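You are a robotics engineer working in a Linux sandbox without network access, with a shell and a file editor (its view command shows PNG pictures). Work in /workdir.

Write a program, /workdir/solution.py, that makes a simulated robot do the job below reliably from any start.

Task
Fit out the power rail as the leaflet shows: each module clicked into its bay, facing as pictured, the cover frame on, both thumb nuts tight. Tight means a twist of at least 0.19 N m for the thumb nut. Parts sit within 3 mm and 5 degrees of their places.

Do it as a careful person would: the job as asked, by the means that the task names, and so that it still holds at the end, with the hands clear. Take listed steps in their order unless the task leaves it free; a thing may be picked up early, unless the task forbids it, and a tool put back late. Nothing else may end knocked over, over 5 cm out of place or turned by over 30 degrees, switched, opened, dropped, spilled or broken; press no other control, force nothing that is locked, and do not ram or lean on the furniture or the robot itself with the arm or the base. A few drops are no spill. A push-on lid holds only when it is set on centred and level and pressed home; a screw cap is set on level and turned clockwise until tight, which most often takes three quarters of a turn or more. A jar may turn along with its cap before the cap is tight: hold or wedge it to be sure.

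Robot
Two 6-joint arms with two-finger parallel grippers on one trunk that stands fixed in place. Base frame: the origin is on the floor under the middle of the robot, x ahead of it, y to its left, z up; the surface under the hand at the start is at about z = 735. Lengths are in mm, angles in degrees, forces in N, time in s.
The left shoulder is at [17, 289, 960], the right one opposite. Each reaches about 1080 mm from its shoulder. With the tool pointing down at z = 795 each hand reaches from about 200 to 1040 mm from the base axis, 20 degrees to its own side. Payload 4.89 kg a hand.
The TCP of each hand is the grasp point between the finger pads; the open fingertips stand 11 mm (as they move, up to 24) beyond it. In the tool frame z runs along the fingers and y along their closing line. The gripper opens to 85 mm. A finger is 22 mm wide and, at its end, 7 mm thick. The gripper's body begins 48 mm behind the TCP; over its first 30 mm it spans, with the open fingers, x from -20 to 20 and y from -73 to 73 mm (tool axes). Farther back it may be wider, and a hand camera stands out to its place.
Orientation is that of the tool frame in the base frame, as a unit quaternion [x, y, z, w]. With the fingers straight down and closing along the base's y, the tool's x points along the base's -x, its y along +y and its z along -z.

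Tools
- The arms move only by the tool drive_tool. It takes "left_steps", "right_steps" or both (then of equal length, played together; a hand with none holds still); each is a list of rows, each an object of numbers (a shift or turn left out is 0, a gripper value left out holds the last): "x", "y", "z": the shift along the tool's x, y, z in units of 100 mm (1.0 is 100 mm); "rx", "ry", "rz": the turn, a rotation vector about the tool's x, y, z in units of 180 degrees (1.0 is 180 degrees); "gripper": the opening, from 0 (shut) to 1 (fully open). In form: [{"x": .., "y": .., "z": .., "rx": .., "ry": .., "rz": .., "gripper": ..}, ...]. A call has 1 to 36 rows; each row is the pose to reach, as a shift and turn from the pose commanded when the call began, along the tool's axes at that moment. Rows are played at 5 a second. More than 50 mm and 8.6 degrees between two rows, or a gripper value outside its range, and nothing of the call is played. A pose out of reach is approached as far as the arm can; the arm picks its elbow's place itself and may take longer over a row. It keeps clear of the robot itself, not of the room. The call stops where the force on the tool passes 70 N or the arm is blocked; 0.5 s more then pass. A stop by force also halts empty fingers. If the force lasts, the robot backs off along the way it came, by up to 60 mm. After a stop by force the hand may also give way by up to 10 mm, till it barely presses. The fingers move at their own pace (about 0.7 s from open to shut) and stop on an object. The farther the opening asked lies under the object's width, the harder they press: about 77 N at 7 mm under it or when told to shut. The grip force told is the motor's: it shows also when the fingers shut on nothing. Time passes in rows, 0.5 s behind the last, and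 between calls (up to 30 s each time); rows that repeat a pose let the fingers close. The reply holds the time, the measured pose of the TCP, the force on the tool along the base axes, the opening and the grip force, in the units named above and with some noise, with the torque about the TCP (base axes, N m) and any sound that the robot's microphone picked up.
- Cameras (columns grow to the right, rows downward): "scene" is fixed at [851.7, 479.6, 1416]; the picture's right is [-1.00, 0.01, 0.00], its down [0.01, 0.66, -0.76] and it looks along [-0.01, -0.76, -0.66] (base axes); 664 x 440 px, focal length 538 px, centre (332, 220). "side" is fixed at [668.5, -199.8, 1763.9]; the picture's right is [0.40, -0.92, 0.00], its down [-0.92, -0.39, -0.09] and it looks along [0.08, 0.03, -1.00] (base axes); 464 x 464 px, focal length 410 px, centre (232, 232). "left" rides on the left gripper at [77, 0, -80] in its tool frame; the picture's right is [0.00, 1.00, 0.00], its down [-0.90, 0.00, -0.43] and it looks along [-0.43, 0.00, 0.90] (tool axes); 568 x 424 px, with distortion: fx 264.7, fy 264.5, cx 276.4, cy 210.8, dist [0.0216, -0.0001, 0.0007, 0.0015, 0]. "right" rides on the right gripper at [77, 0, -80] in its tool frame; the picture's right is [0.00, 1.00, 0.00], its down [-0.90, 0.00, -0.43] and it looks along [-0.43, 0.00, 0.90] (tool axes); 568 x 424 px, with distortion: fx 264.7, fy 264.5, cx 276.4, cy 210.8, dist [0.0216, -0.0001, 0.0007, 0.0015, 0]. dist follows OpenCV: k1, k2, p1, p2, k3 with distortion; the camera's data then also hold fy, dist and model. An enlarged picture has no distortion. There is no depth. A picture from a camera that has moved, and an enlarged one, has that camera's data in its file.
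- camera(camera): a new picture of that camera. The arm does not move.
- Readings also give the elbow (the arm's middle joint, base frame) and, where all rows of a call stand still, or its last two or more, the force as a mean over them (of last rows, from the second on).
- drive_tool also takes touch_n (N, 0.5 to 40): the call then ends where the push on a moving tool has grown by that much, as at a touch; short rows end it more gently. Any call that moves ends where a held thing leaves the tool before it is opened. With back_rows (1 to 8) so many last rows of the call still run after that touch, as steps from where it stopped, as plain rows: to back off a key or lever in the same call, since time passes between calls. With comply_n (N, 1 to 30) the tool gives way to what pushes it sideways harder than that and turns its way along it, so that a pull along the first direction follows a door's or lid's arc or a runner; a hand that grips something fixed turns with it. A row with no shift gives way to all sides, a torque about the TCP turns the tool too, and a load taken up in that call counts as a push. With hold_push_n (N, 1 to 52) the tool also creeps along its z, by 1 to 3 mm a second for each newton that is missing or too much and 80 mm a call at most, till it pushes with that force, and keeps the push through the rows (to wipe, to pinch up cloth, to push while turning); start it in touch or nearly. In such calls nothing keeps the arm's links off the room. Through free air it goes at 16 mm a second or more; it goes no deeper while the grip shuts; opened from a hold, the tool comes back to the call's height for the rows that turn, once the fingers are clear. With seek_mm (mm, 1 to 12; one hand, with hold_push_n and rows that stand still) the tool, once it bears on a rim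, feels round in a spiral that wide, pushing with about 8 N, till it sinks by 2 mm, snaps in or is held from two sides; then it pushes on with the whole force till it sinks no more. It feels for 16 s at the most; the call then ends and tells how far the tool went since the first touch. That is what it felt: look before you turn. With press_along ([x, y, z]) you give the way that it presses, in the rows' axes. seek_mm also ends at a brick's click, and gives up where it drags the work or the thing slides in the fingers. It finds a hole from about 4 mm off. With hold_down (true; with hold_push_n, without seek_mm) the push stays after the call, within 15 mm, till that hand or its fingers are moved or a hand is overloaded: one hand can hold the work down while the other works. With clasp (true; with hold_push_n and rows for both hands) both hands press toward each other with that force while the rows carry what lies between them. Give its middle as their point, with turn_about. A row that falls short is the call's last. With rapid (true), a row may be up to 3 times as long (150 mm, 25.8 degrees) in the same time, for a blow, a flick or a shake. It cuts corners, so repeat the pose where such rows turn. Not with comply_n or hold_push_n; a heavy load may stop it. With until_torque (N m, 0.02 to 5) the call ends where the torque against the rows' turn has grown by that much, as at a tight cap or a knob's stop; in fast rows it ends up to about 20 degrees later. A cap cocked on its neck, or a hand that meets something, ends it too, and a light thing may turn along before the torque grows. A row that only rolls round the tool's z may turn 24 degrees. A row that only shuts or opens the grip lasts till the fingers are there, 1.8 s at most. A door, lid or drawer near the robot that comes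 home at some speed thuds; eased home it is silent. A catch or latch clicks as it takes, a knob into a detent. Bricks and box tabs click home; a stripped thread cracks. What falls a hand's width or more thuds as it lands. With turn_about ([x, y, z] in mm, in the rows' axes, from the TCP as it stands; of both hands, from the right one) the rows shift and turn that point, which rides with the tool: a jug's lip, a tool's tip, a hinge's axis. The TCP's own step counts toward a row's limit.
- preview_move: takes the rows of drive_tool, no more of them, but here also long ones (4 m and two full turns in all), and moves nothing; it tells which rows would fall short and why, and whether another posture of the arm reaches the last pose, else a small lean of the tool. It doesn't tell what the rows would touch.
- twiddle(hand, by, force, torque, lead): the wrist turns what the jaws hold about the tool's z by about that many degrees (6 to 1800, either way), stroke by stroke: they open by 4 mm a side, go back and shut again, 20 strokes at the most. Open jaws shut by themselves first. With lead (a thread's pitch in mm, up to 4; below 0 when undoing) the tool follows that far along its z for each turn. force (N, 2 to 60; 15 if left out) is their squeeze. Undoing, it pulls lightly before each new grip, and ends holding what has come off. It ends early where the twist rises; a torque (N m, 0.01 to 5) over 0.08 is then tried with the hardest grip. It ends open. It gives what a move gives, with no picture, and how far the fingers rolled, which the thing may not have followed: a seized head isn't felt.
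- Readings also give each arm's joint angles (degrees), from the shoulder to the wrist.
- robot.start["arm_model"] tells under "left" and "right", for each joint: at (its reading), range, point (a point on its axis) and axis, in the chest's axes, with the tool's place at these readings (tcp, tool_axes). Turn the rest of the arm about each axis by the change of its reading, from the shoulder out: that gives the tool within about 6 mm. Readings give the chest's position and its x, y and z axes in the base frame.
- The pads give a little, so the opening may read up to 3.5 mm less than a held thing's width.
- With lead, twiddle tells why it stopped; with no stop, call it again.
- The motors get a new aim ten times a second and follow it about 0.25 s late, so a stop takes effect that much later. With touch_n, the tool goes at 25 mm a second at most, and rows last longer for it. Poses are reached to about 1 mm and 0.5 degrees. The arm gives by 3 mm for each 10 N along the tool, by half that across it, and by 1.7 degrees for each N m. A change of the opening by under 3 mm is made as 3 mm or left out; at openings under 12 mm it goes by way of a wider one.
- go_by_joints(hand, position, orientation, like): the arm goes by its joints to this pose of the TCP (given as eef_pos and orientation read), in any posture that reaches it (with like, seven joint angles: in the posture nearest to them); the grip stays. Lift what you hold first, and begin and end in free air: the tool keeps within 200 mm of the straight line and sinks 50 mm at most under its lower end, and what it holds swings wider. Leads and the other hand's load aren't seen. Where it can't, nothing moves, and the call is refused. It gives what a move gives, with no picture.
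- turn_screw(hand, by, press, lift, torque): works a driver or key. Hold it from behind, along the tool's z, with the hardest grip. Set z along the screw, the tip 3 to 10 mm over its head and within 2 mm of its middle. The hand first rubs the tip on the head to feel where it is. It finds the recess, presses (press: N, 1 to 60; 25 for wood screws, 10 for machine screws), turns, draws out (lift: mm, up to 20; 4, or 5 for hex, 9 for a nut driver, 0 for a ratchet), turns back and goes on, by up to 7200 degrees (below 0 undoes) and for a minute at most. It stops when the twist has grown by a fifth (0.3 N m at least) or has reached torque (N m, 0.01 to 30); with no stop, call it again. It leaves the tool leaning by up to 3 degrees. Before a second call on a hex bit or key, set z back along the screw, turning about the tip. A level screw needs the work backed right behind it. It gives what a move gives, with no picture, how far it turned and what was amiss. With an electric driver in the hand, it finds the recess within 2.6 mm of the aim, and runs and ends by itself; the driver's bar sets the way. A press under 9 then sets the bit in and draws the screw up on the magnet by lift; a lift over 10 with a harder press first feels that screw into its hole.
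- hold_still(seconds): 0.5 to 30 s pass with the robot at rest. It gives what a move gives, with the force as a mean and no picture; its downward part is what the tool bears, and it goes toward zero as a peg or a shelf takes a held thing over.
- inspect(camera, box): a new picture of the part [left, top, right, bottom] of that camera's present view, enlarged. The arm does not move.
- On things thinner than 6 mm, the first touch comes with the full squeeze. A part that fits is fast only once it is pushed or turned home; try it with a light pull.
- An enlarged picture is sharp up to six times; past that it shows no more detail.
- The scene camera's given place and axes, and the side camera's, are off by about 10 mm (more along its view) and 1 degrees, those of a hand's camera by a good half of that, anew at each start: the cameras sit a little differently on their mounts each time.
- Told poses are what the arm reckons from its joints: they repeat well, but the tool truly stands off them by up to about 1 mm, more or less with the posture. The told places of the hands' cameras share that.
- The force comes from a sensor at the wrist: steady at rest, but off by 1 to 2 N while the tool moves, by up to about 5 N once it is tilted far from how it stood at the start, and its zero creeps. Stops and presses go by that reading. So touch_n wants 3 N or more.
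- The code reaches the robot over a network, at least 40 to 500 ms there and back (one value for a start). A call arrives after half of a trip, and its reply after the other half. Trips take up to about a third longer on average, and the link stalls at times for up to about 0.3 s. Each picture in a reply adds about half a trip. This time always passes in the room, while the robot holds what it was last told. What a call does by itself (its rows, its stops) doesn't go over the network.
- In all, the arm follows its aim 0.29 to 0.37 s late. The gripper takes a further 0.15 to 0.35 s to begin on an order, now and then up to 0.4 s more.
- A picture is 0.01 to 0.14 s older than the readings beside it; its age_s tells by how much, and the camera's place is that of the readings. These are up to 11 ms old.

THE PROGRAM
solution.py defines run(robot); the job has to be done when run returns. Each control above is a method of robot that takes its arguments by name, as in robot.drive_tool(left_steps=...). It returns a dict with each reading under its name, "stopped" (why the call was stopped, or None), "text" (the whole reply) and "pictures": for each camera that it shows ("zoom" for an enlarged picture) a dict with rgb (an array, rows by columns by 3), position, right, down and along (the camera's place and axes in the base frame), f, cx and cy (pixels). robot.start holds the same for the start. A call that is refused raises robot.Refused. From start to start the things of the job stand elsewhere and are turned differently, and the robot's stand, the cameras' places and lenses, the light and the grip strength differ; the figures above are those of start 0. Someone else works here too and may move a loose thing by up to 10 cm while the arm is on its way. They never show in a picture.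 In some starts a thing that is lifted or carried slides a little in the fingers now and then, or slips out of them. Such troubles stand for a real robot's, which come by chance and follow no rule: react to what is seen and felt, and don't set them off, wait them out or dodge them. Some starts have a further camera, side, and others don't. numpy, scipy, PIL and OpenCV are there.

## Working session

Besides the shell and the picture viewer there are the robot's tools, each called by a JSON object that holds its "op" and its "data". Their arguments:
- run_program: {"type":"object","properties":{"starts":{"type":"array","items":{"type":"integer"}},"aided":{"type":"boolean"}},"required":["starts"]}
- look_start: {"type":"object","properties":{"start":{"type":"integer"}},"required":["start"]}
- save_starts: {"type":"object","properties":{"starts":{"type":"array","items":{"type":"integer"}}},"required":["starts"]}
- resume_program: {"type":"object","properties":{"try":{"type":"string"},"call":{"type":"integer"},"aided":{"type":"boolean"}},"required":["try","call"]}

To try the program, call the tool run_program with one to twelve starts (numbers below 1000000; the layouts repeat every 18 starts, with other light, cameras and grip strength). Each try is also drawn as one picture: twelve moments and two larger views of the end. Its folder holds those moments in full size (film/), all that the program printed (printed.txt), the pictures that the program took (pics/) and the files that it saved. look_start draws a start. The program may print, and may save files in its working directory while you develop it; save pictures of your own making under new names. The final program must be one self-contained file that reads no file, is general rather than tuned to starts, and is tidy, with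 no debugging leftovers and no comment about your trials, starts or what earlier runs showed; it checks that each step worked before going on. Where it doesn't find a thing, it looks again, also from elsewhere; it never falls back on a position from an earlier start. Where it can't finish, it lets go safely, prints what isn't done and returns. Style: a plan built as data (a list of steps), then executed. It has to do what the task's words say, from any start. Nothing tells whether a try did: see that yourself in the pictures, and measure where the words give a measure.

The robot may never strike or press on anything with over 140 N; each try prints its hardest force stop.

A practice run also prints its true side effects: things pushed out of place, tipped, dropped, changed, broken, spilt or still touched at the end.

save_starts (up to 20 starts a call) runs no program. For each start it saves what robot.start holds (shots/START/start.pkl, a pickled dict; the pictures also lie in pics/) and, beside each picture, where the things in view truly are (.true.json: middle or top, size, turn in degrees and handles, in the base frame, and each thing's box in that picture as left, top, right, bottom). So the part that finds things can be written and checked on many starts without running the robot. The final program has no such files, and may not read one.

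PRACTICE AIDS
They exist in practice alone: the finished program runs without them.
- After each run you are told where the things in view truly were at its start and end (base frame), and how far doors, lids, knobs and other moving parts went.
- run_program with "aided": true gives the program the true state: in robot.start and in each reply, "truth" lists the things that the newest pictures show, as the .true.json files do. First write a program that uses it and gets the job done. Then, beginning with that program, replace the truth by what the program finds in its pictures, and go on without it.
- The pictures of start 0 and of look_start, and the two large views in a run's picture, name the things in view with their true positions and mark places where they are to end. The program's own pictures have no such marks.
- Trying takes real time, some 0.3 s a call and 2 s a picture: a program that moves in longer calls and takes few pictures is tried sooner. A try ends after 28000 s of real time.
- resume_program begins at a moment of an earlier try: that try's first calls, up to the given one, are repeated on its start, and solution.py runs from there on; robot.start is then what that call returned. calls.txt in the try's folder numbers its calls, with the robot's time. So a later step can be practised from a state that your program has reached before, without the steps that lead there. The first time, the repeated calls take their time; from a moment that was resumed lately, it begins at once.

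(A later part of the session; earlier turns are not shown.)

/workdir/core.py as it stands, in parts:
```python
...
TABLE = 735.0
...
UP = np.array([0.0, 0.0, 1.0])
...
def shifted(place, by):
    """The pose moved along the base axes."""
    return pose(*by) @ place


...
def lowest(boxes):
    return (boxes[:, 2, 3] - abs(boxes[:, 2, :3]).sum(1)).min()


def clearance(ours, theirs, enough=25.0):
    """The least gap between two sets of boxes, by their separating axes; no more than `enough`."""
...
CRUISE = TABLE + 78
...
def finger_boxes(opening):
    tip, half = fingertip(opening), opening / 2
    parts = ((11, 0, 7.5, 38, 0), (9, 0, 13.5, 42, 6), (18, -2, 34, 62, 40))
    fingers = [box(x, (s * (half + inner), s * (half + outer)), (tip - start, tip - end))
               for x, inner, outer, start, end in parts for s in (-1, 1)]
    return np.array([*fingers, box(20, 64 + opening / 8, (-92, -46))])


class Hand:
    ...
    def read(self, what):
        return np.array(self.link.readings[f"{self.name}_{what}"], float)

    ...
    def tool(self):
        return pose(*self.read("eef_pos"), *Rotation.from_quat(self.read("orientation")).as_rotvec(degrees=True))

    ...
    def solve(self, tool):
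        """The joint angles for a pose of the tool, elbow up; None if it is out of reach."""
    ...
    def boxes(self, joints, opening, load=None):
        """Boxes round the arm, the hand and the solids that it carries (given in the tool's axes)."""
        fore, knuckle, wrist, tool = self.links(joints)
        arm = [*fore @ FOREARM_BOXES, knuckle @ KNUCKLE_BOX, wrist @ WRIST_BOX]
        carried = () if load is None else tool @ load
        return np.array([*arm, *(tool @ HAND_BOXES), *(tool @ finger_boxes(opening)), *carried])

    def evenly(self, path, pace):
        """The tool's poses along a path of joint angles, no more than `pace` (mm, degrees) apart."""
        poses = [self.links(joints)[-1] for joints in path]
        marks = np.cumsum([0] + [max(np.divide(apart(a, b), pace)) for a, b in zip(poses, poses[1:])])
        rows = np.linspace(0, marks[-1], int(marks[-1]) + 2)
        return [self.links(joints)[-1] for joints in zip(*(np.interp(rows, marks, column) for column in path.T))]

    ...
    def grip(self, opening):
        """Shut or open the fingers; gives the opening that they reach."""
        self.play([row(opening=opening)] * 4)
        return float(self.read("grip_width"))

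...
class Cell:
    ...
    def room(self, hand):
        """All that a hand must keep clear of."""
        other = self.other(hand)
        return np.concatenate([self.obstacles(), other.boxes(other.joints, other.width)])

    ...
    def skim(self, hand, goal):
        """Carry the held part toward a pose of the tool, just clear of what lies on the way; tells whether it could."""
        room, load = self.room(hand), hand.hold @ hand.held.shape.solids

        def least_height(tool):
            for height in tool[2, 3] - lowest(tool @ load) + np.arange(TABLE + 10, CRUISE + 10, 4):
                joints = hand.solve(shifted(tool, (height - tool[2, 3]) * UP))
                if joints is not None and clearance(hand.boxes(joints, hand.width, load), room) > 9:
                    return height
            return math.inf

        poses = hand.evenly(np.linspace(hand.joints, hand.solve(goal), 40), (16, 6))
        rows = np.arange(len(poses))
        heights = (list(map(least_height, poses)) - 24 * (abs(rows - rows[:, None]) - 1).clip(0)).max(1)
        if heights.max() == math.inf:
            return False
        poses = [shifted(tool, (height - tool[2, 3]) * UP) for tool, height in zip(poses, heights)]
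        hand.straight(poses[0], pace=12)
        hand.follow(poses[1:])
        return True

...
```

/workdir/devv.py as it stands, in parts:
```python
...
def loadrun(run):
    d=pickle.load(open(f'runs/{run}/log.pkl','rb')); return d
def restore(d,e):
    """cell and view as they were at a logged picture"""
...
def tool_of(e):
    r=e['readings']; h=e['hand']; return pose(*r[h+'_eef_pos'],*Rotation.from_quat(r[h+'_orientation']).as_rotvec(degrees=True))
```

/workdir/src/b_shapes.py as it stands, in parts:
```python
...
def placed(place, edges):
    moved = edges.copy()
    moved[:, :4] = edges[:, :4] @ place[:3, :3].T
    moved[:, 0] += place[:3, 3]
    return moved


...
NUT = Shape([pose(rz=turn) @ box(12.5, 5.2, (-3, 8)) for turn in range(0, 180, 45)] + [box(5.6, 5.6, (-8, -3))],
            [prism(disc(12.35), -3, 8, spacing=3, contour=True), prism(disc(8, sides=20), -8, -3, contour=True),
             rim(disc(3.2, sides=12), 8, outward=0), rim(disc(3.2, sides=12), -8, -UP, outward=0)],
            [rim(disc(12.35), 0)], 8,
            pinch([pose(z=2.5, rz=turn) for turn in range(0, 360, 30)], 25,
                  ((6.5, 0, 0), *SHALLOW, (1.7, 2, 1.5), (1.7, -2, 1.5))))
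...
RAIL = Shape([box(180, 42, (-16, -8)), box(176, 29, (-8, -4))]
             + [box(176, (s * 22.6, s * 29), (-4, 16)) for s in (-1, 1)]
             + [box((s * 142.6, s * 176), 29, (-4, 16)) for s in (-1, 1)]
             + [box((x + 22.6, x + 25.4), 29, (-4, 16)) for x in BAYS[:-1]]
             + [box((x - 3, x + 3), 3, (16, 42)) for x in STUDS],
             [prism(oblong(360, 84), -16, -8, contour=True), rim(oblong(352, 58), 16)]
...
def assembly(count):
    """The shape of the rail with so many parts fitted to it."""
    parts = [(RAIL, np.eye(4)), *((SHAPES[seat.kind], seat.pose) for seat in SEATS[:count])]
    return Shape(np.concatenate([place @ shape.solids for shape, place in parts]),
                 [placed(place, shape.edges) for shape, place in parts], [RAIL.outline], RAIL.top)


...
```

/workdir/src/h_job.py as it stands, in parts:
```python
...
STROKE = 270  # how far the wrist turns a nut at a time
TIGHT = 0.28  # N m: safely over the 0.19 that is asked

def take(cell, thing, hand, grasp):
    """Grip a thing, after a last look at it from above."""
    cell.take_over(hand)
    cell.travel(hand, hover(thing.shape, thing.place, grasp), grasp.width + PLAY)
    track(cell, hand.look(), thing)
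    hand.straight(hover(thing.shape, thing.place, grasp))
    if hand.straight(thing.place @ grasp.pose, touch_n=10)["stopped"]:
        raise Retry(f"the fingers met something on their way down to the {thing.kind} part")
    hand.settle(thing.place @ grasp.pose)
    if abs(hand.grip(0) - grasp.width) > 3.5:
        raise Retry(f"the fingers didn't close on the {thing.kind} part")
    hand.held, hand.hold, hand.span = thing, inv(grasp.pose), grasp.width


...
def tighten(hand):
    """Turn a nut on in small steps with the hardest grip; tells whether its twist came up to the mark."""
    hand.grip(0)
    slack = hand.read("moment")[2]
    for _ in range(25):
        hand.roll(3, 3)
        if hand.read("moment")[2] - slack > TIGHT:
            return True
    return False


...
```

```bash
cd /workdir && cat src/f_find.py; cat dev_run.py; cat devv.py; cat k38.py
```

```text
# ---------------------------------------------------------------- finding the things

LEVEL = (10, 10, 0.3, 0.05, 0.05, 5)
FREE = (10, 10, 6, 10, 10, 10)
HUES = dict(red=0, yellow=50, green=125, blue=225)
SURVEY = ((120, 630), (120, 460), (120, 290), (120, 130), (350, 130), (350, 290), (350, 460), (350, 630))


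def find_desk(cell):
    hands = {hand.name: hand for hand in cell.hands}
    views = [View(picture, hands.get(name)) for name, picture in cell.link.robot.start["pictures"].items()]
    for turn in (40, -80, 40):
        best, rival = scan(views, DESK.outline, pose(z=TABLE), ((200, 1100), (-1000, 600)), 10,
                           np.arange(-75, 75, 1.5), blur=1.1)[:2]
        if best[0] > max(0.2, rival[0] / 0.9):
            cell.desk = shifted(best[1], -TABLE * UP)
            cell.main = min(cell.hands, key=lambda hand: norm((cell.at(330, 430) - hand.base)[:2]))
            return
        for hand in cell.hands:
            hand.straight(hand.tool @ pose(rz=turn))
            views.append(hand.look())
    raise Retry("the desk's edge and its wall are not in sight")


def spot_rail(view, around, area, yaws):
    """Where one picture has the bare rail, however far off its camera's place is."""
    found = [guess for lift in (-24, -12, 0, 12, 24)
             for guess in scan([view], RAIL.outline, shifted(around, (RAIL.top + lift) * UP), area, 2.5, yaws)[:2]]
    guesses = [shifted(top, -RAIL.top * UP) for _, top in sorted(found, key=first, reverse=True)[:3]]
    place, _ = best_fit([view], RAIL, guesses, (10, 10, 10, 1, 1, 3), 5)
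    return fit([view], RAIL, place, (10, 10, 10, 2, 2, 3), 3)


def find_rail(cell):
    for x, y in ((330, 430), (330, 300), (330, 560), (180, 430), (180, 250)):
        cell.aim(cell.main, cell.at(x, y), 340, yaw_of(cell.desk))
        place, share = spot_rail(cell.main.look(), shifted(cell.desk, (BOARD + 16) * UP),
                                 ((x - 170, x + 170), (y - 240, y + 240)), np.arange(0, 180, 2))
        if share > 0.8:
            cell.rail = Thing("rail", on_board(place))
            return
    raise Retry("the rail is not in sight")


def calibrate(cell, hand):
    """Find how the camera truly sits on the hand, from views of the rail from all sides; gives the views."""
    corners = np.column_stack([oblong(300, 80), [10] * 4])
    views, sightings = [], []

    def misses(unknown):
        truly = carry(pose(*unknown[6:8], BOARD + 16, rz=unknown[8]), corners)
        errors = [carry(view.told @ pose(*unknown[:6]), seen) - truly for view, seen in zip(views, sightings)]
        return np.r_[np.ravel(errors), unknown[:6] / (10, 10, 20, 1, 1, 1)]

    place, hand.mount_error = cell.rail.place, np.eye(4)
    for heading, x in ((0, 0), (70, -60), (140, 60), (-70, 60), (-140, -60)):
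        cell.aim(hand, carry(place, (x, 0, RAIL.top)), 230, yaw_of(cell.desk) + heading)
        view = hand.look()
        seen, share = spot_rail(view, place, ((-35, 35), (-35, 35)), np.arange(-3, 3.1))
        if share > 0.8:
            views.append(view)
            sightings.append(carry(inv(view.camera) @ seen, corners))
            solved = least_squares(misses, [0] * 6 + [*place[:2, 3], yaw_of(place)]).x
            hand.mount_error, place = pose(*solved[:6]), pose(*solved[6:8], BOARD + 16, rz=solved[8])
    place, share = fit(views, RAIL, place, LEVEL, 2.5, hand=hand)
    hand.calibrated = len(views) > 3 and share > 0.85
    if not hand.calibrated:
        raise Retry(f"the {hand.name} camera's views of the rail don't agree")
    if hand is cell.main:
        cell.rail.place = on_board(place)
    return views


def face_rail(cell, views):
    """Turn the rail's pose so that its x runs away from the red mark."""
    def redness(place):
        mark = carry(place, RED_MARK)
        boxes = [*place @ grown(RAIL.solids, -0.8), *cell.screens(cell.rail)]
        colours = [np.median(view.colours(mark), axis=0) for view in views if view.sees(mark, boxes).all()
                   and unit(mark[4] - view.camera[:3, 3]) @ place[:3, 1] > 0.2]
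        return np.median([(red - green) / (red + green + 10) for red, green, _ in colours] or [0.28])

    plain, marked = sorted(either_way(cell.rail.place), key=redness)
    if redness(marked) - redness(plain) < 0.12:
        raise Retry("the rail's red mark is not in sight")
    cell.rail.place = marked


class Study:
    """Works out from some pictures how a part lies that is about at a place."""

    def __init__(self, cell, views, shape, guess, *without):
        self.mat, self.guess, self.others = cell.mat, guess, cell.screens(*without)
        self.views = [view for view in views if len(view.facing(placed(guess, shape.edges), self.others)) > 15]

    def fit(self, shape, guesses, slack=FREE, reach=6):
        return best_fit(self.views, shape, guesses, slack, reach, self.others)

    def lay(self, kind):
        """The pose, the share of the edges that match it, and whether it is plain which way the part faces."""
        if not self.views:
            return self.guess, 0.0, False
        if kind == "frame":
            return *self.rest(FRAME, self.guess, 2), True
        if kind == "nut":
            place, share = self.lay_nut()
            return place, share * self.is_brass(place), True
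        place, share, plain = self.lay_module(SHAPES[kind])
        return place, share * (self.colour(place) == kind), plain

    def rest(self, shape, place, doubt):
        """Lay a part flat on what is under it, if it is within some degrees of that and the pictures allow it."""
        flat = levelled(place)
        inside = -max(abs(carry(inv(self.mat.place), place[:3, 3])[:2]) - (170, 260))
        supports = [BOARD] * int(inside > -8) + [TABLE] * int(inside < 8)
        fits = [self.fit(shape, [shifted(flat, (support - lowest(flat @ shape.solids)) * UP)], LEVEL, 5)
                for support in supports]
        tilted = self.fit(shape, [place, *(rested for rested, _ in fits)], FREE, 3)
        flat = max(fits, key=second)
        return flat if flat[1] > tilted[1] - 0.03 - doubt / 300 and apart(flat[0], tilted[0])[1] < doubt else tilted

    def lay_nut(self):
        """A nut may lie on its collar, on its head, on its rim or aslant.  Its y axis is left level."""
        stances = [pose(), pose(rx=180)]
        stances += [pose(rz=turn) @ pose(ry=tilt) for tilt in (50, 90) for turn in range(0, 360, 30)]
        place, _ = self.fit(NUT, [self.guess, *(shifted(stance, self.guess[:3, 3]) for stance in stances)])
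        axis = place[:3, 2]
        return self.rest(NUT, from_axes(unit(np.cross(np.cross(UP, axis) + 1e-9, axis)), axis, place[:3, 3]), 18)

    def lay_module(self, shape):
        """A module's print tells how it lies.  Where none shows, it is on the face that is least in sight."""
        def in_sight(face):
            return max(unit(view.camera[:3, 3] - face[:3, 3]) @ face[:3, 2] for view in self.views)

        faces = [self.guess @ turn for turn in
                 (pose(), pose(rx=90), pose(ry=90), pose(rx=180), pose(rx=-90), pose(ry=-90))]
        best = 0.0, None
        for face in sorted(faces, key=lambda face: -face[2, 2]):
            for turn in (0, 90, 180, 270) if in_sight(face) > 0.3 and best[0] < 1.05 else ():
                place, share = self.fit(shape, [face @ pose(rz=turn)])
                contrast = self.print_contrast(shape, place)
                if contrast > 0.15 and share > 0.55:
                    best = max(best, (share + 0.3 * min(contrast, 1), place), key=first)
        if best[0]:
            return *self.rest(shape, best[1], 7), True
        place, share = self.rest(BLOCK, self.fit(BLOCK, faces[:3])[0], 7)
        return min(place, place @ pose(rx=180), key=in_sight), share, False

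    def print_contrast(self, shape, place):
        """How well a module's white stripe, or an outlet's dark earth pin, shows where the pose puts it."""
        y, inside, outside, shade = (-8.55, 1, 6.5, -1) if shape is OUTLET else (-17.8, 8, 17, 1)
        points = carry(place, [(x, y, 19) for x in (-inside, 0, inside, -outside, outside)] + [(0, -13.4, 19)])
        contrasts = []
        for view in self.views:
            if unit(view.camera[:3, 3] - points[0]) @ place[:3, 2] > 0.25 and view.sees(points, self.others).all():
                shades = shade * np.log(10 + view.colours(points).min(1).clip(0))
                contrasts.append(np.median(shades[:3]) - shades[3:].max())
        return np.mean(contrasts or [0.0])

    def colours(self, points, boxes):
        return np.concatenate([view.colours(points)[view.sees(points, [*boxes, *self.others])] for view in self.views])

    def colour(self, place):
        points = [np.roll((side * half, a, b), axis) for axis, half in enumerate((22, 22, 19))
                  for side in (-1, 1) for a in (-13, 13) for b in (-13, 13)]
        colours = self.colours(carry(place, points), place @ grown(BLOCK.solids, -0.8))
        if not len(colours):
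            return None
        hue, saturation, _ = cv2.cvtColor(colours[None].clip(1) / 255, cv2.COLOR_RGB2HSV)[0].T
        if np.percentile(saturation, 85) < 0.42:
            return "white"
        return max(HUES, key=lambda kind: saturation @ (abs((hue - HUES[kind] + 180) % 360 - 180) < 25))

    def is_brass(self, place):
        colours = self.colours(carry(place, np.column_stack([disc(7, sides=8), [2.5] * 8])), ())
        return len(colours) > 0 and np.percentile(yellowness(colours), 30) > 0.38


def spot(cell, views, shape, heights, yaws, others):
    """The best place for one of the large things, with its top at one of the heights."""
    best = np.eye(4), 0.0
    for height in heights:
        found = scan(views, shape.outline, shifted(cell.desk, height * UP), WORK_AREA, 2.5, yaws, others)
        guesses = [shifted(top, -shape.top * UP) for _, top in found[:5]]
        best = max(best, best_fit(views, shape, guesses, LEVEL, 5, others), key=second)
        if best[1] > 0.8:
            break
    return best


def find_parts(cell, views):
    """List the parts that lie loose on the desk; tells whether that is all of them."""
    wanted = Counter(seat.kind for seat in SEATS[len(cell.fitted):])
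    cell.loose = []

    def is_free(solids):
        return clearance(solids, np.array([*cell.screens(), *cell.desk @ FURNITURE[1:]])) > -7

    def note(kind, guess):
        if wanted[kind]:
            place, share, plain = Study(cell, views, SHAPES[kind], guess).lay(kind)
            if share > (0.55 if plain else 0.72) and is_free(place @ SHAPES[kind].solids):
                wanted[kind] -= 1
                cell.loose.append(Thing(kind, place))

    def guesses(kinds, heights, search):
        for height in heights:
            found = [guess for view in views if any(wanted[kind] for kind in kinds)
                     for guess in search(view, shifted(cell.desk, height * UP))]
            for score, guess in sorted(found, key=first, reverse=True)[:40]:
                if score > 0.28 and any(wanted[kind] for kind in kinds):
                    yield guess

    def squares(view, origin):
        return scan([view], BLOCK.outline, origin, WORK_AREA, 2, np.arange(0, 90, 7.5), cell.screens(), 0.9)

    def spots(view, origin):
        return brass_spots(view, origin, WORK_AREA, cell.screens())

    if wanted["frame"]:
        heights = (BOARD + 14, TABLE + 14, BOARD + 30, BOARD + 46, BOARD + 60, BOARD + 72)
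        note("frame", spot(cell, views, FRAME, heights, np.arange(0, 180, 1.5), cell.screens())[0])
    for top in guesses(("white", *HUES), (BOARD + 34, BOARD + 55, BOARD + 78), squares):
        study = Study(cell, views, BLOCK, shifted(top, -BLOCK.top * UP))
        if study.views and is_free(study.guess @ BLOCK.solids):
            place, share = study.fit(BLOCK, [study.guess])
            if share > 0.58:
                note(study.colour(place), place)
    for guess in guesses(("nut",), (BOARD + 5, BOARD + 35, BOARD + 55), spots):
        if is_free(guess @ grown(NUT.solids, 6)):
            note("nut", guess)
    for seat in SEATS[len(cell.fitted):][:1]:
        note(seat.kind, shifted(cell.rail.place @ seat.pose, seat.rim * UP))
    return not +wanted


def sighting(cell, views, number):
    """Where the pictures show a part in or just over its seat, in that seat's axes; None if they don't."""
    kind, place = SEATS[number].kind, cell.rail.place @ SEATS[number].pose
    study = Study(cell, views, SHAPES[kind], place, *cell.loose, *cell.fitted[number:])
    guesses = [shifted(place, lift * UP) for lift in (0, 4, 8)]
    seen, share = study.fit(SHAPES[kind], guesses, (0.7, 0.7, 5, 0.2, 0.2, 0.5), 3)
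    if share < 0.5:
        return None
    if kind == "frame":
        bare, covered = (fit(views, assembly(count), cell.rail.place, LEVEL, 3)[1] for count in (number, number + 1))
        agrees = covered > bare
    else:
        agrees = study.is_brass(seen) if kind == "nut" else study.colour(seen) == kind
    return inv(place) @ seen if agrees else None


def note_next_seat(cell, views):
    """Count the next part as fitted if the pictures show it in its seat."""
    number = len(cell.fitted)
    seen = sighting(cell, views, number) if number < len(SEATS) else None
    if seen is not None and seen[2, 3] < SEATS[number].home:
        cell.fitted.append(Thing(SEATS[number].kind, cell.rail.place @ SEATS[number].pose))


def survey(cell):
    """Look over the whole desk and find everything anew; looks again from elsewhere while parts are missing."""
    hand, views = cell.main, []
    cell.take_over(hand)
    for _ in range(2):
        heading = yaw_of(cell.desk) + next(cell.headings)
        for x, y in SURVEY:
            cell.aim(hand, cell.at(x, y), 300, heading, 18)
            views.append(hand.look())
        shape = assembly(len(cell.fitted))
        place, share = fit(views, shape, cell.rail.place, LEVEL, 6)
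        if share < 0.75:
            yaws = yaw_of(inv(cell.desk) @ place) + np.arange(-45, 45, 1.5)
            place, share = max((place, share), spot(cell, views, shape, (BOARD + 32,), yaws, ()), key=second)
        if share < 0.55:
            continue
        cell.rail.place, rail = on_board(place), place @ shape.solids
        cell.desk = fit(views, DESK, cell.desk, (20, 20, 0.01, 0.01, 0.01, 2), 20, rail)[0]
        cell.mat = Thing("mat", spot(cell, views, MAT, (BOARD,), np.arange(-12, 12.1), rail)[0])
        note_next_seat(cell, views)
        if find_parts(cell, views):
            break
    if share < 0.55:
        raise Retry("the rail is not in sight")
    return views


def examine(cell, thing):
    """Take a loose part's pose from close looks at two sides or more; tells whether it is plain how it faces."""
    hand, views = cell.nearest(thing), []
    cell.take_over(hand)
    toward = math.degrees(math.atan2(*(thing.middle - hand.base)[1::-1]))
    for heading in (-60, 60, 180, 0):
        if thing.kind == "frame":
            cell.aim(hand, carry(thing.place, (110 * (-1) ** len(views), 0, 0)), 230, toward + heading)
            views.append(hand.look())
        else:
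            cell.aim(hand, thing.middle, 200, toward + heading, 30)
            views.append(hand.look(thing.middle))
        if len(views) > 1:
            place, share, plain = Study(cell, views, thing.shape, thing.place, thing).lay(thing.kind)
            if share < 0.55:
                raise Retry(f"the {thing.kind} part is no longer where it was")
            thing.place = place
            if plain and share > 0.75:
                break
    return plain


def track(cell, view, thing):
    """Correct the pose of something on the desk by one picture."""
    shape, own = (assembly(len(cell.fitted)), cell.built()) if thing is cell.rail else (thing.shape, [thing])
    others = [*cell.screens(*own), *view.hand.load]
    place, share = fit([view], shape, thing.place, (10, 10, 0.3, 0.3, 0.3, 5), 5, others)
    if share < 0.53:
        raise Retry(f"the {thing.kind} part is no longer where it was")
    thing.place = on_board(place) if thing is cell.rail else place


def look_at_rail(cell):
    cell.take_over(cell.main)
    cell.aim(cell.main, cell.rail.middle, 260, yaw_of(cell.desk))
    view = cell.main.look()
    track(cell, view, cell.rail)
    return view


# ---- development only
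import pickle, time, traceback
LOG=[]; TAG=['']; OUT=open('dev.txt','w'); N=[0]; CELL=[None]
def note(*a):
    print(f"[{N[0]} {CELL[0].link.readings.get('time_s',0):.0f}s]" if CELL[0] else '',*a,file=OUT,flush=True)
_view_init=View.__init__
def _vi(self,picture,hand=None):
    _view_init(self,picture,hand)
    if hand is not None:
        p=dict(picture); p['rgb']=cv2.imencode('.png',p['rgb'],[cv2.IMWRITE_PNG_COMPRESSION,1])[1]
        c=CELL[0]; self.n=N[0]
        LOG.append(dict(picture=p,hand=hand.name,n=N[0],readings={k:v for k,v in hand.link.readings.items() if k not in('pictures','text','truth','arm_model')},err=hand.mount_error.copy(),truth=getattr(hand.link,'truth',None),tag=TAG[0],state=state(c)))
View.__init__=_vi
def state(c):
    return dict(desk=c.desk,mat=c.mat and c.mat.place,rail=c.rail and c.rail.place,home=c.rail_home,loose=[(t.kind,t.place) for t in c.loose],fitted=[(t.kind,s.pose) for t,s in zip(c.fitted,SEATS)],main=c.main.name,
      hands={h.name:dict(err=h.mount_error,cal=h.calibrated,held=h.held and (h.held.kind,c.loose.index(h.held) if h.held in c.loose else -1),hold=h.hold,span=h.span) for h in c.hands})
_call=Link.call
def _c(self,control,**a):
    r=_call(self,control,**a); N[0]+=1
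    if r.get('pictures') and r.get('truth'): self.truth=r['truth']
    opts={k:(np.round(v,2).tolist()) for k,v in a.items() if k not in('left_steps','right_steps','camera','box')}
    side='left' if 'left_steps' in a else 'right'
    if 'left_eef_pos' in r and (opts or r.get('stopped') or r.get('heard')):
        note('   ',side[0],opts,'->',r[side+'_eef_pos'],'F',r[side+'_ft_force'],'M',r[side+'_moment'],'w',r[side+'_grip_width'],r.get('stopped') or '',r.get('heard') or '', ' | '.join(l for l in r['text'].split('\n') if ':' not in l[:25])[:300])
    return r
Link.call=_c
def versus(kind,place):
    T=[t for t in getattr(CELL[0].link,'truth',None) or () if {'rail':'power rail','frame':'cover frame','nut':'thumb nut'}.get(kind,kind+' ') in t['name'] and (kind in('rail','frame','nut') or 'module' in t['name'])]
    mid=carry(place,(0,0,13)) if kind=='rail' else place[:3,3]
    if not T: return f'{kind} at {mid.round(1)} yaw {yaw_of(place):.1f} tilt {tilt_of(place):.1f}'
    t=min(T,key=lambda t:norm(mid-t['centre']))
    return f"{kind} at {mid.round(1)} err {(mid-t['centre']).round(1)} yaw {yaw_of(place):.1f}/{t['yaw']} tilt {tilt_of(place):.1f}/{t['tilt']}"
def wrap(name,after):
    f=globals()[name]
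    def g(*a,**k):
        try: r=f(*a,**k)
        except Retry as e:
            note(name,'RETRY',e); raise
        m=after(r,*a,**k)
        if m: note(name,m)
        return r
    globals()[name]=g
_fit=fit; SH=[0]
def fit(*a,**k):
    r=_fit(*a,**k); SH[0]=r[1]; return r
_bf=best_fit
def best_fit(*a,**k):
    r=_bf(*a,**k); SH[0]=BS[0]=r[1]; return r
BS=[0]
wrap('examine',lambda r,c,t,*a:versus(t.kind,t.place))
wrap('track',lambda r,c,v,t,*a:versus(t.kind,t.place)+f' sh {SH[0]:.2f}')
wrap('check_hold',lambda r,h,*a:versus(h.held.kind,h.tool@h.hold)+f' sh {SH[0]:.2f} w {h.read("grip_width")}')
wrap('sighting',lambda r,c,v,n:f'{None if r is None else r[:3,3].round(1)} sh {BS[0]:.2f} '+versus(SEATS[n].kind,c.rail.place@SEATS[n].pose@(np.eye(4) if r is None else r)))
wrap('tighten',lambda r,h:f'{r} M {h.read("moment")}')
wrap('survey',lambda r,c,*a:'\n      '.join(['']+[versus(t.kind,t.place) for t in [c.rail,*c.loose]]))
wrap('take',lambda r,c,t,h,g,*a:f'{t.kind} {h.name} lean {180-tilt_of(h.tool):.0f} cost {g.cost} w {h.read("grip_width")}/{g.width} j {h.joints.round()}')
wrap('release',lambda r,h,*a:'ok')
_attempt=attempt
def attempt(cell,name,*a):
    CELL[0]=cell; TAG[0]=name; note('=====',name)
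    STATES.append((N[0],name,state(cell)))
    return _attempt(cell,name,*a)
STATES=[]
_run=run
def run(robot):
    try: _run(robot)
    except Exception:
        traceback.print_exc(); note(traceback.format_exc())
    finally:
        note('cpu',time.process_time())
        pickle.dump(dict(start=robot.start,log=LOG,states=STATES),open('log.pkl','wb'))
_skim=Cell.skim
def _sk(self,hand,goal):
    r=_skim(self,hand,goal); note('skim',r,hand.tool[:3,3].round()); return r
Cell.skim=_sk
from core import *
import pickle,json,glob,time
from mont import mont
class R: Refused=Exception
def startviews(s):
    r=R(); r.start=pickle.load(open(f'shots/{s}/start.pkl','rb')); L=Link(r); H={n:Hand(n,L) for n in('left','right')}
    return {c:View(p,H.get(c)) for c,p in r.start['pictures'].items()},H
def draw(v,edges,boxes=(),scale=1,col=(255,0,255),im=None):
    if im is None: im=cv2.resize(np.clip(v.image,0,255).astype(np.uint8),None,fx=scale,fy=scale,interpolation=cv2.INTER_CUBIC)
    e=v.facing(edges,list(boxes))
    for u in v.project(e[:,0]): cv2.circle(im,tuple(np.rint(((u+.5)*scale-.5)*16).astype(int)),12,col,-1,cv2.LINE_AA,4)
    return im
def truths(s):
    T={}
    for f in sorted(glob.glob(f'shots/{s}/pics/*.true.json')):
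        for t in json.load(open(f))['things']: T[(t['name'],tuple(t['centre']))]=t
    return list(T.values())
def load(run):
    d=pickle.load(open(f'runs/{run}/log.pkl','rb')); r=R(); r.start=d['start']; c=Cell(r); H={h.name:h for h in c.hands}
    out=[]
    for e in d['log']:
        c.link.readings=e['readings']; p=dict(e['picture']); p['rgb']=cv2.imdecode(p['rgb'],1)
        v=View(p,H[e['hand']]); v.tag=e['tag']; v.truth=e['truth']; v.err=e['err']; v.tool=H[e['hand']].tool; out.append(v)
    c.desk=d.get('desk')
    return c,d,out
def truedesk(s):
    T=[t for t in truths(s%18) if t['name']=='red porch'][0]
    return pose(*T['centre'][:2],rz=T['yaw']+90)@pose(-197,-757)
RUN9=[0,2,3,4,5,9,10,12,13,14,15,16]
def loadc(s):
    c,d,V=load(f'009_start{s}'); res,rails=pickle.load(open('errs9.pkl','rb'))
    for h in c.hands: h.mount_error=res[s,h.name]; h.calibrated=True
    c.main=V[0].hand
    c.rail=Thing('rail',rails[s,c.main.name])
    return c,d,V
def rect(v,P,xr,yr,k=4):
    xs=np.arange(xr[0],xr[1],1/k); ys=np.arange(yr[1],yr[0],-1/k)
    g=carry(P,np.stack([*np.meshgrid(xs,ys),np.zeros((len(ys),len(xs)))],2))
    return np.clip(v.sample(v.project(g)),0,255).astype(np.uint8)
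def tpose(t): return pose(*t['centre'],rz=t['yaw'])
def crop(v,P,edges,boxes,half=45,px=300):
    u=v.project(P[:3,3]); k=norm(v.camera[:3,3]-P[:3,3])/v.lens[0,0]; h=half/k; sc=px/(2*h)
    M=np.array([[sc,0,-(u[0]-h)*sc],[0,sc,-(u[1]-h)*sc]])
    im=cv2.warpAffine(np.clip(v.image,0,255).astype(np.uint8),M,(px,px),flags=cv2.INTER_CUBIC)
    e=v.facing(placed(P,edges),list(boxes))
    for q in v.project(e[:,0])@M[:,:2].T+M[:,2]: cv2.circle(im,tuple(np.rint(q*16).astype(int)),16,(255,0,255),-1,cv2.LINE_AA,4)
    return im
def loadrun(run):
    d=pickle.load(open(f'runs/{run}/log.pkl','rb')); return d
def restore(d,e):
    """cell and view as they were at a logged picture"""
    r=R(); r.start=d['start']; c=Cell(r); st=e['state']; c.link.readings=e['readings']; H={h.name:h for h in c.hands}
    c.desk=st['desk']; c.mat=st['mat'] is not None and Thing('mat',st['mat']) or None; c.rail=st['rail'] is not None and Thing('rail',st['rail']) or None; c.rail_home=st['home']
    c.loose=[Thing(*t) for t in st['loose']]; c.fitted=[Thing(k,c.rail.place@s) for k,s in st['fitted']]; c.main=H[st['main']]
    for n,h in st['hands'].items():
        H[n].mount_error=h['err']; H[n].calibrated=h['cal']; H[n].hold=h['hold']; H[n].span=h['span']
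        if h['held']: H[n].held=c.loose[h['held'][1]] if h['held'][1]>=0 else c.rail
    p=dict(e['picture']); p['rgb']=cv2.imdecode(p['rgb'],1); v=View(p,H[e['hand']]); v.truth=e['truth']; v.n=e['n']
    return c,v
def truth_of(e,kind,mid):
    T=[t for t in e['truth'] or () if {'rail':'power rail','frame':'cover frame','nut':'thumb nut'}.get(kind,kind+' ') in t['name'] and 'leaflet' not in t['name'] and (kind in('rail','frame','nut') or 'module' in t['name'])]
    return min(T,key=lambda t:norm(mid-t['centre'])) if T else None
def tool_of(e):
    r=e['readings']; h=e['hand']; return pose(*r[h+'_eef_pos'],*Rotation.from_quat(r[h+'_orientation']).as_rotvec(degrees=True))
from devv import *
import core,sys
d=loadrun('017_start4'); e=[e for e in d['log'] if e['n']==551][0]; c,v=restore(d,e); h=c.main
e2=[e for e in d['log'] if e['n']==553][0]; goal=tool_of(e2)
start=h.solve(shifted(h.tool,-80*UP))
room=c.room(h); load=h.hold@h.held.shape.solids
for p in h.evenly(np.linspace(start,h.solve(goal),40),(16,6)):
    out=[]
    for z in (766,790,840):
        B=h.boxes(h.solve(shifted(p,(z-p[2,3])*UP)),25,load)
        g=[(round(clearance(B[i:i+1],room[j:j+1]),1),i,j) for i in range(len(B)) for j in range(len(room))]
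        out.append(min(g))
    print(p[:2,3].round(),out)
```

```bash
cd /workdir && python - <<'E'
import re
p='src/h_job.py'; s=open(p).read()
s=s.replace('TIGHT = 0.28 ','TIGHT = 0.34 ')
s=s.replace('''    hand.grip(0)
    slack = hand.read("moment")[2]
''','''    slack = hand.read("moment")[2]
    hand.grip(0)
''')
open(p,'w').write(s)
p='src/b_shapes.py'; s=open(p).read()
s=s.replace('''    """The shape of the rail with so many parts fitted to it."""''','''    """The shape of the rail with so many parts fitted to it.  The nuts' height varies, so their edges don't count."""''')
s=s.replace('''                 [placed(place, shape.edges) for shape, place in parts], [RAIL.outline], RAIL.top)''','''                 [placed(place, shape.edges) for shape, place in parts if shape is not NUT], [RAIL.outline], RAIL.top)''')
open(p,'w').write(s)
E
./build.sh dev_run.py
sed -i "s/d=loadrun('017_start4');/d=loadrun('017_start4'); d['start']=loadrun('016_start4')['start'];/" k38.py; python k38.py; grep -n skim runs/017_start4/dev.txt
```

```text
[ 723. -477.] [(np.float64(3.0), 19, 0), (np.float64(6.1), 2, 2), (np.float64(6.2), 2, 2)]
[ 738. -478.] [(np.float64(-0.6), 9, 36), (np.float64(5.5), 2, 2), (np.float64(5.6), 2, 2)]
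[ 753. -478.] [(np.float64(-4.8), 19, 36), (np.float64(8.9), 2, 2), (np.float64(8.9), 2, 2)]
[ 769. -478.] [(np.float64(-4.8), 19, 36), (np.float64(13.5), 2, 2), (np.float64(13.5), 2, 2)]
[ 784. -478.] [(np.float64(-4.8), 19, 36), (np.float64(18.1), 2, 2), (np.float64(18.1), 2, 2)]
[ 799. -477.] [(np.float64(-4.8), 19, 36), (np.float64(19.2), 19, 36), (np.float64(22.8), 2, 2)]
[ 814. -476.] [(np.float64(-4.8), 19, 36), (np.float64(19.2), 19, 36), (25.0, 0, 0)]
[ 828. -475.] [(np.float64(-4.8), 19, 36), (np.float64(19.2), 19, 36), (25.0, 0, 0)]
[ 843. -473.] [(np.float64(-4.8), 19, 36), (np.float64(19.2), 19, 36), (25.0, 0, 0)]
[ 858. -470.] [(np.float64(-4.8), 19, 36), (np.float64(19.2), 19, 36), (25.0, 0, 0)]
[ 872. -467.] [(np.float64(-4.8), 19, 36), (np.float64(18.3), 13, 27), (25.0, 0, 0)]
[ 886. -464.] [(np.float64(-9.0), 13, 27), (np.float64(7.4), 11, 10), (25.0, 0, 0)]
[ 899. -459.] [(np.float64(-10.2), 9, 8), (np.float64(-6.0), 11, 27), (np.float64(24.0), 19, 27)]
[ 912. -454.] [(np.float64(-19.4), 11, 13), (np.float64(-18.0), 11, 30), (np.float64(19.5), 9, 20)]
[ 924. -448.] [(np.float64(-22.6), 9, 13), (np.float64(-21.4), 9, 30), (np.float64(13.7), 19, 20)]
[ 936. -441.] [(np.float64(-26.1), 9, 13), (np.float64(-24.2), 9, 30), (np.float64(11.1), 19, 20)]
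[ 946. -434.] [(np.float64(-16.6), 8, 13), (np.float64(-16.6), 8, 30), (np.float64(11.1), 19, 20)]
6:[383 812s] skim True [ 713. -140.  770.]
20:[422 892s] skim True [ 721. -122.  778.]
28:[441 936s] skim True [ 711. -123.  772.]
36:[459 974s] skim True [ 895. -121.  840.]
64:[549 1186s] skim False [ 723. -477.  763.]
```

```bash
cd /workdir && python - <<'E'
p='src/e_cell.py'; s=open(p).read()
old=s[s.index("        room, load = self.room(hand), hand.hold @ hand.held.shape.solids\n\n        def least_height"):s.index("        poses = hand.evenly(np.linspace")]
new='''        room, tip = self.room(hand), np.array([*finger_boxes(hand.width), *hand.hold @ hand.held.shape.solids])

        def least_height(tool):
            for height in tool[2, 3] - lowest(tool @ tip) + np.arange(TABLE + 10, CRUISE + 10, 4):
                raised = shifted(tool, (height - tool[2, 3]) * UP)
                joints = hand.solve(raised)
                if (joints is not None and clearance(raised @ tip, room) > 9
                        and clearance(hand.boxes(joints, hand.width), room) > 3):
                    return height
            return math.inf

'''
s=s.replace(old,new)
open(p,'w').write(s)
E
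./build.sh dev_run.py
cat > k40.py <<'E'
from devv import *
import core,sys
d=loadrun('017_start4'); d['start']=loadrun('016_start4')['start']; e=[e for e in d['log'] if e['n']==551][0]; c,v=restore(d,e); h=c.main
e2=[e for e in d['log'] if e['n']==553][0]; goal=tool_of(e2)
start=shifted(h.tool,-80*UP); j=h.solve(start)
c.link.readings=dict(c.link.readings); c.link.readings[h.name+'_eef_pos']=start[:3,3]; c.link.readings[h.name+'_joint angles']=np.insert(j,2,0)
h.straight=lambda p,**k:print('straight',p[:3,3].round())
h.follow=lambda ps:print([p[:3,3].round().tolist() for p in ps])
t=time.time(); print(c.skim(h,goal),time.time()-t)
E
python k40.py
```

```text
straight [ 723. -477.  781.]
[[738.0, -478.0, 781.0], [753.0, -478.0, 781.0], [769.0, -478.0, 781.0], [784.0, -478.0, 781.0], [799.0, -477.0, 781.0], [814.0, -476.0, 781.0], [828.0, -475.0, 781.0], [843.0, -473.0, 781.0], [858.0, -470.0, 793.0], [872.0, -467.0, 817.0], [886.0, -464.0, 825.0], [899.0, -459.0, 829.0], [912.0, -454.0, 837.0], [924.0, -448.0, 841.0], [936.0, -441.0, 841.0], [946.0, -434.0, 841.0]]
True 0.05397439002990723
```

```bash
cd /workdir && awk 'length>120{print FILENAME": "FNR}' core.py; python -m pyflakes core.py 2>&1 | head; python - <<'E'
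import ast,re
src=open('/workdir/core.py').read(); t=ast.parse(src)
names=set()
for n in ast.walk(t):
    if isinstance(n,(ast.FunctionDef,ast.ClassDef)): names.add(n.name)
    if isinstance(n,ast.Name) and isinstance(n.ctx,ast.Store): names.add(n.id)
    if isinstance(n,ast.Attribute) and isinstance(n.ctx,ast.Store): names.add(n.attr)
    if isinstance(n,ast.alias): names.add((n.asname or n.name))
    if isinstance(n,ast.arg): names.add(n.arg)
for n in sorted(names):
    if len(re.findall(r'\b'+re.escape(n)+r'\b',src))<2: print('unused',n)
E
tail -5 solution.py
```

```text
python3.13: No module named pyflakes
unused tilt_of
        pickle.dump(dict(start=robot.start,log=LOG,states=STATES),open('log.pkl','wb'))
_skim=Cell.skim
def _sk(self,hand,goal):
    r=_skim(self,hand,goal); note('skim',r,hand.tool[:3,3].round()); return r
Cell.skim=_sk
```

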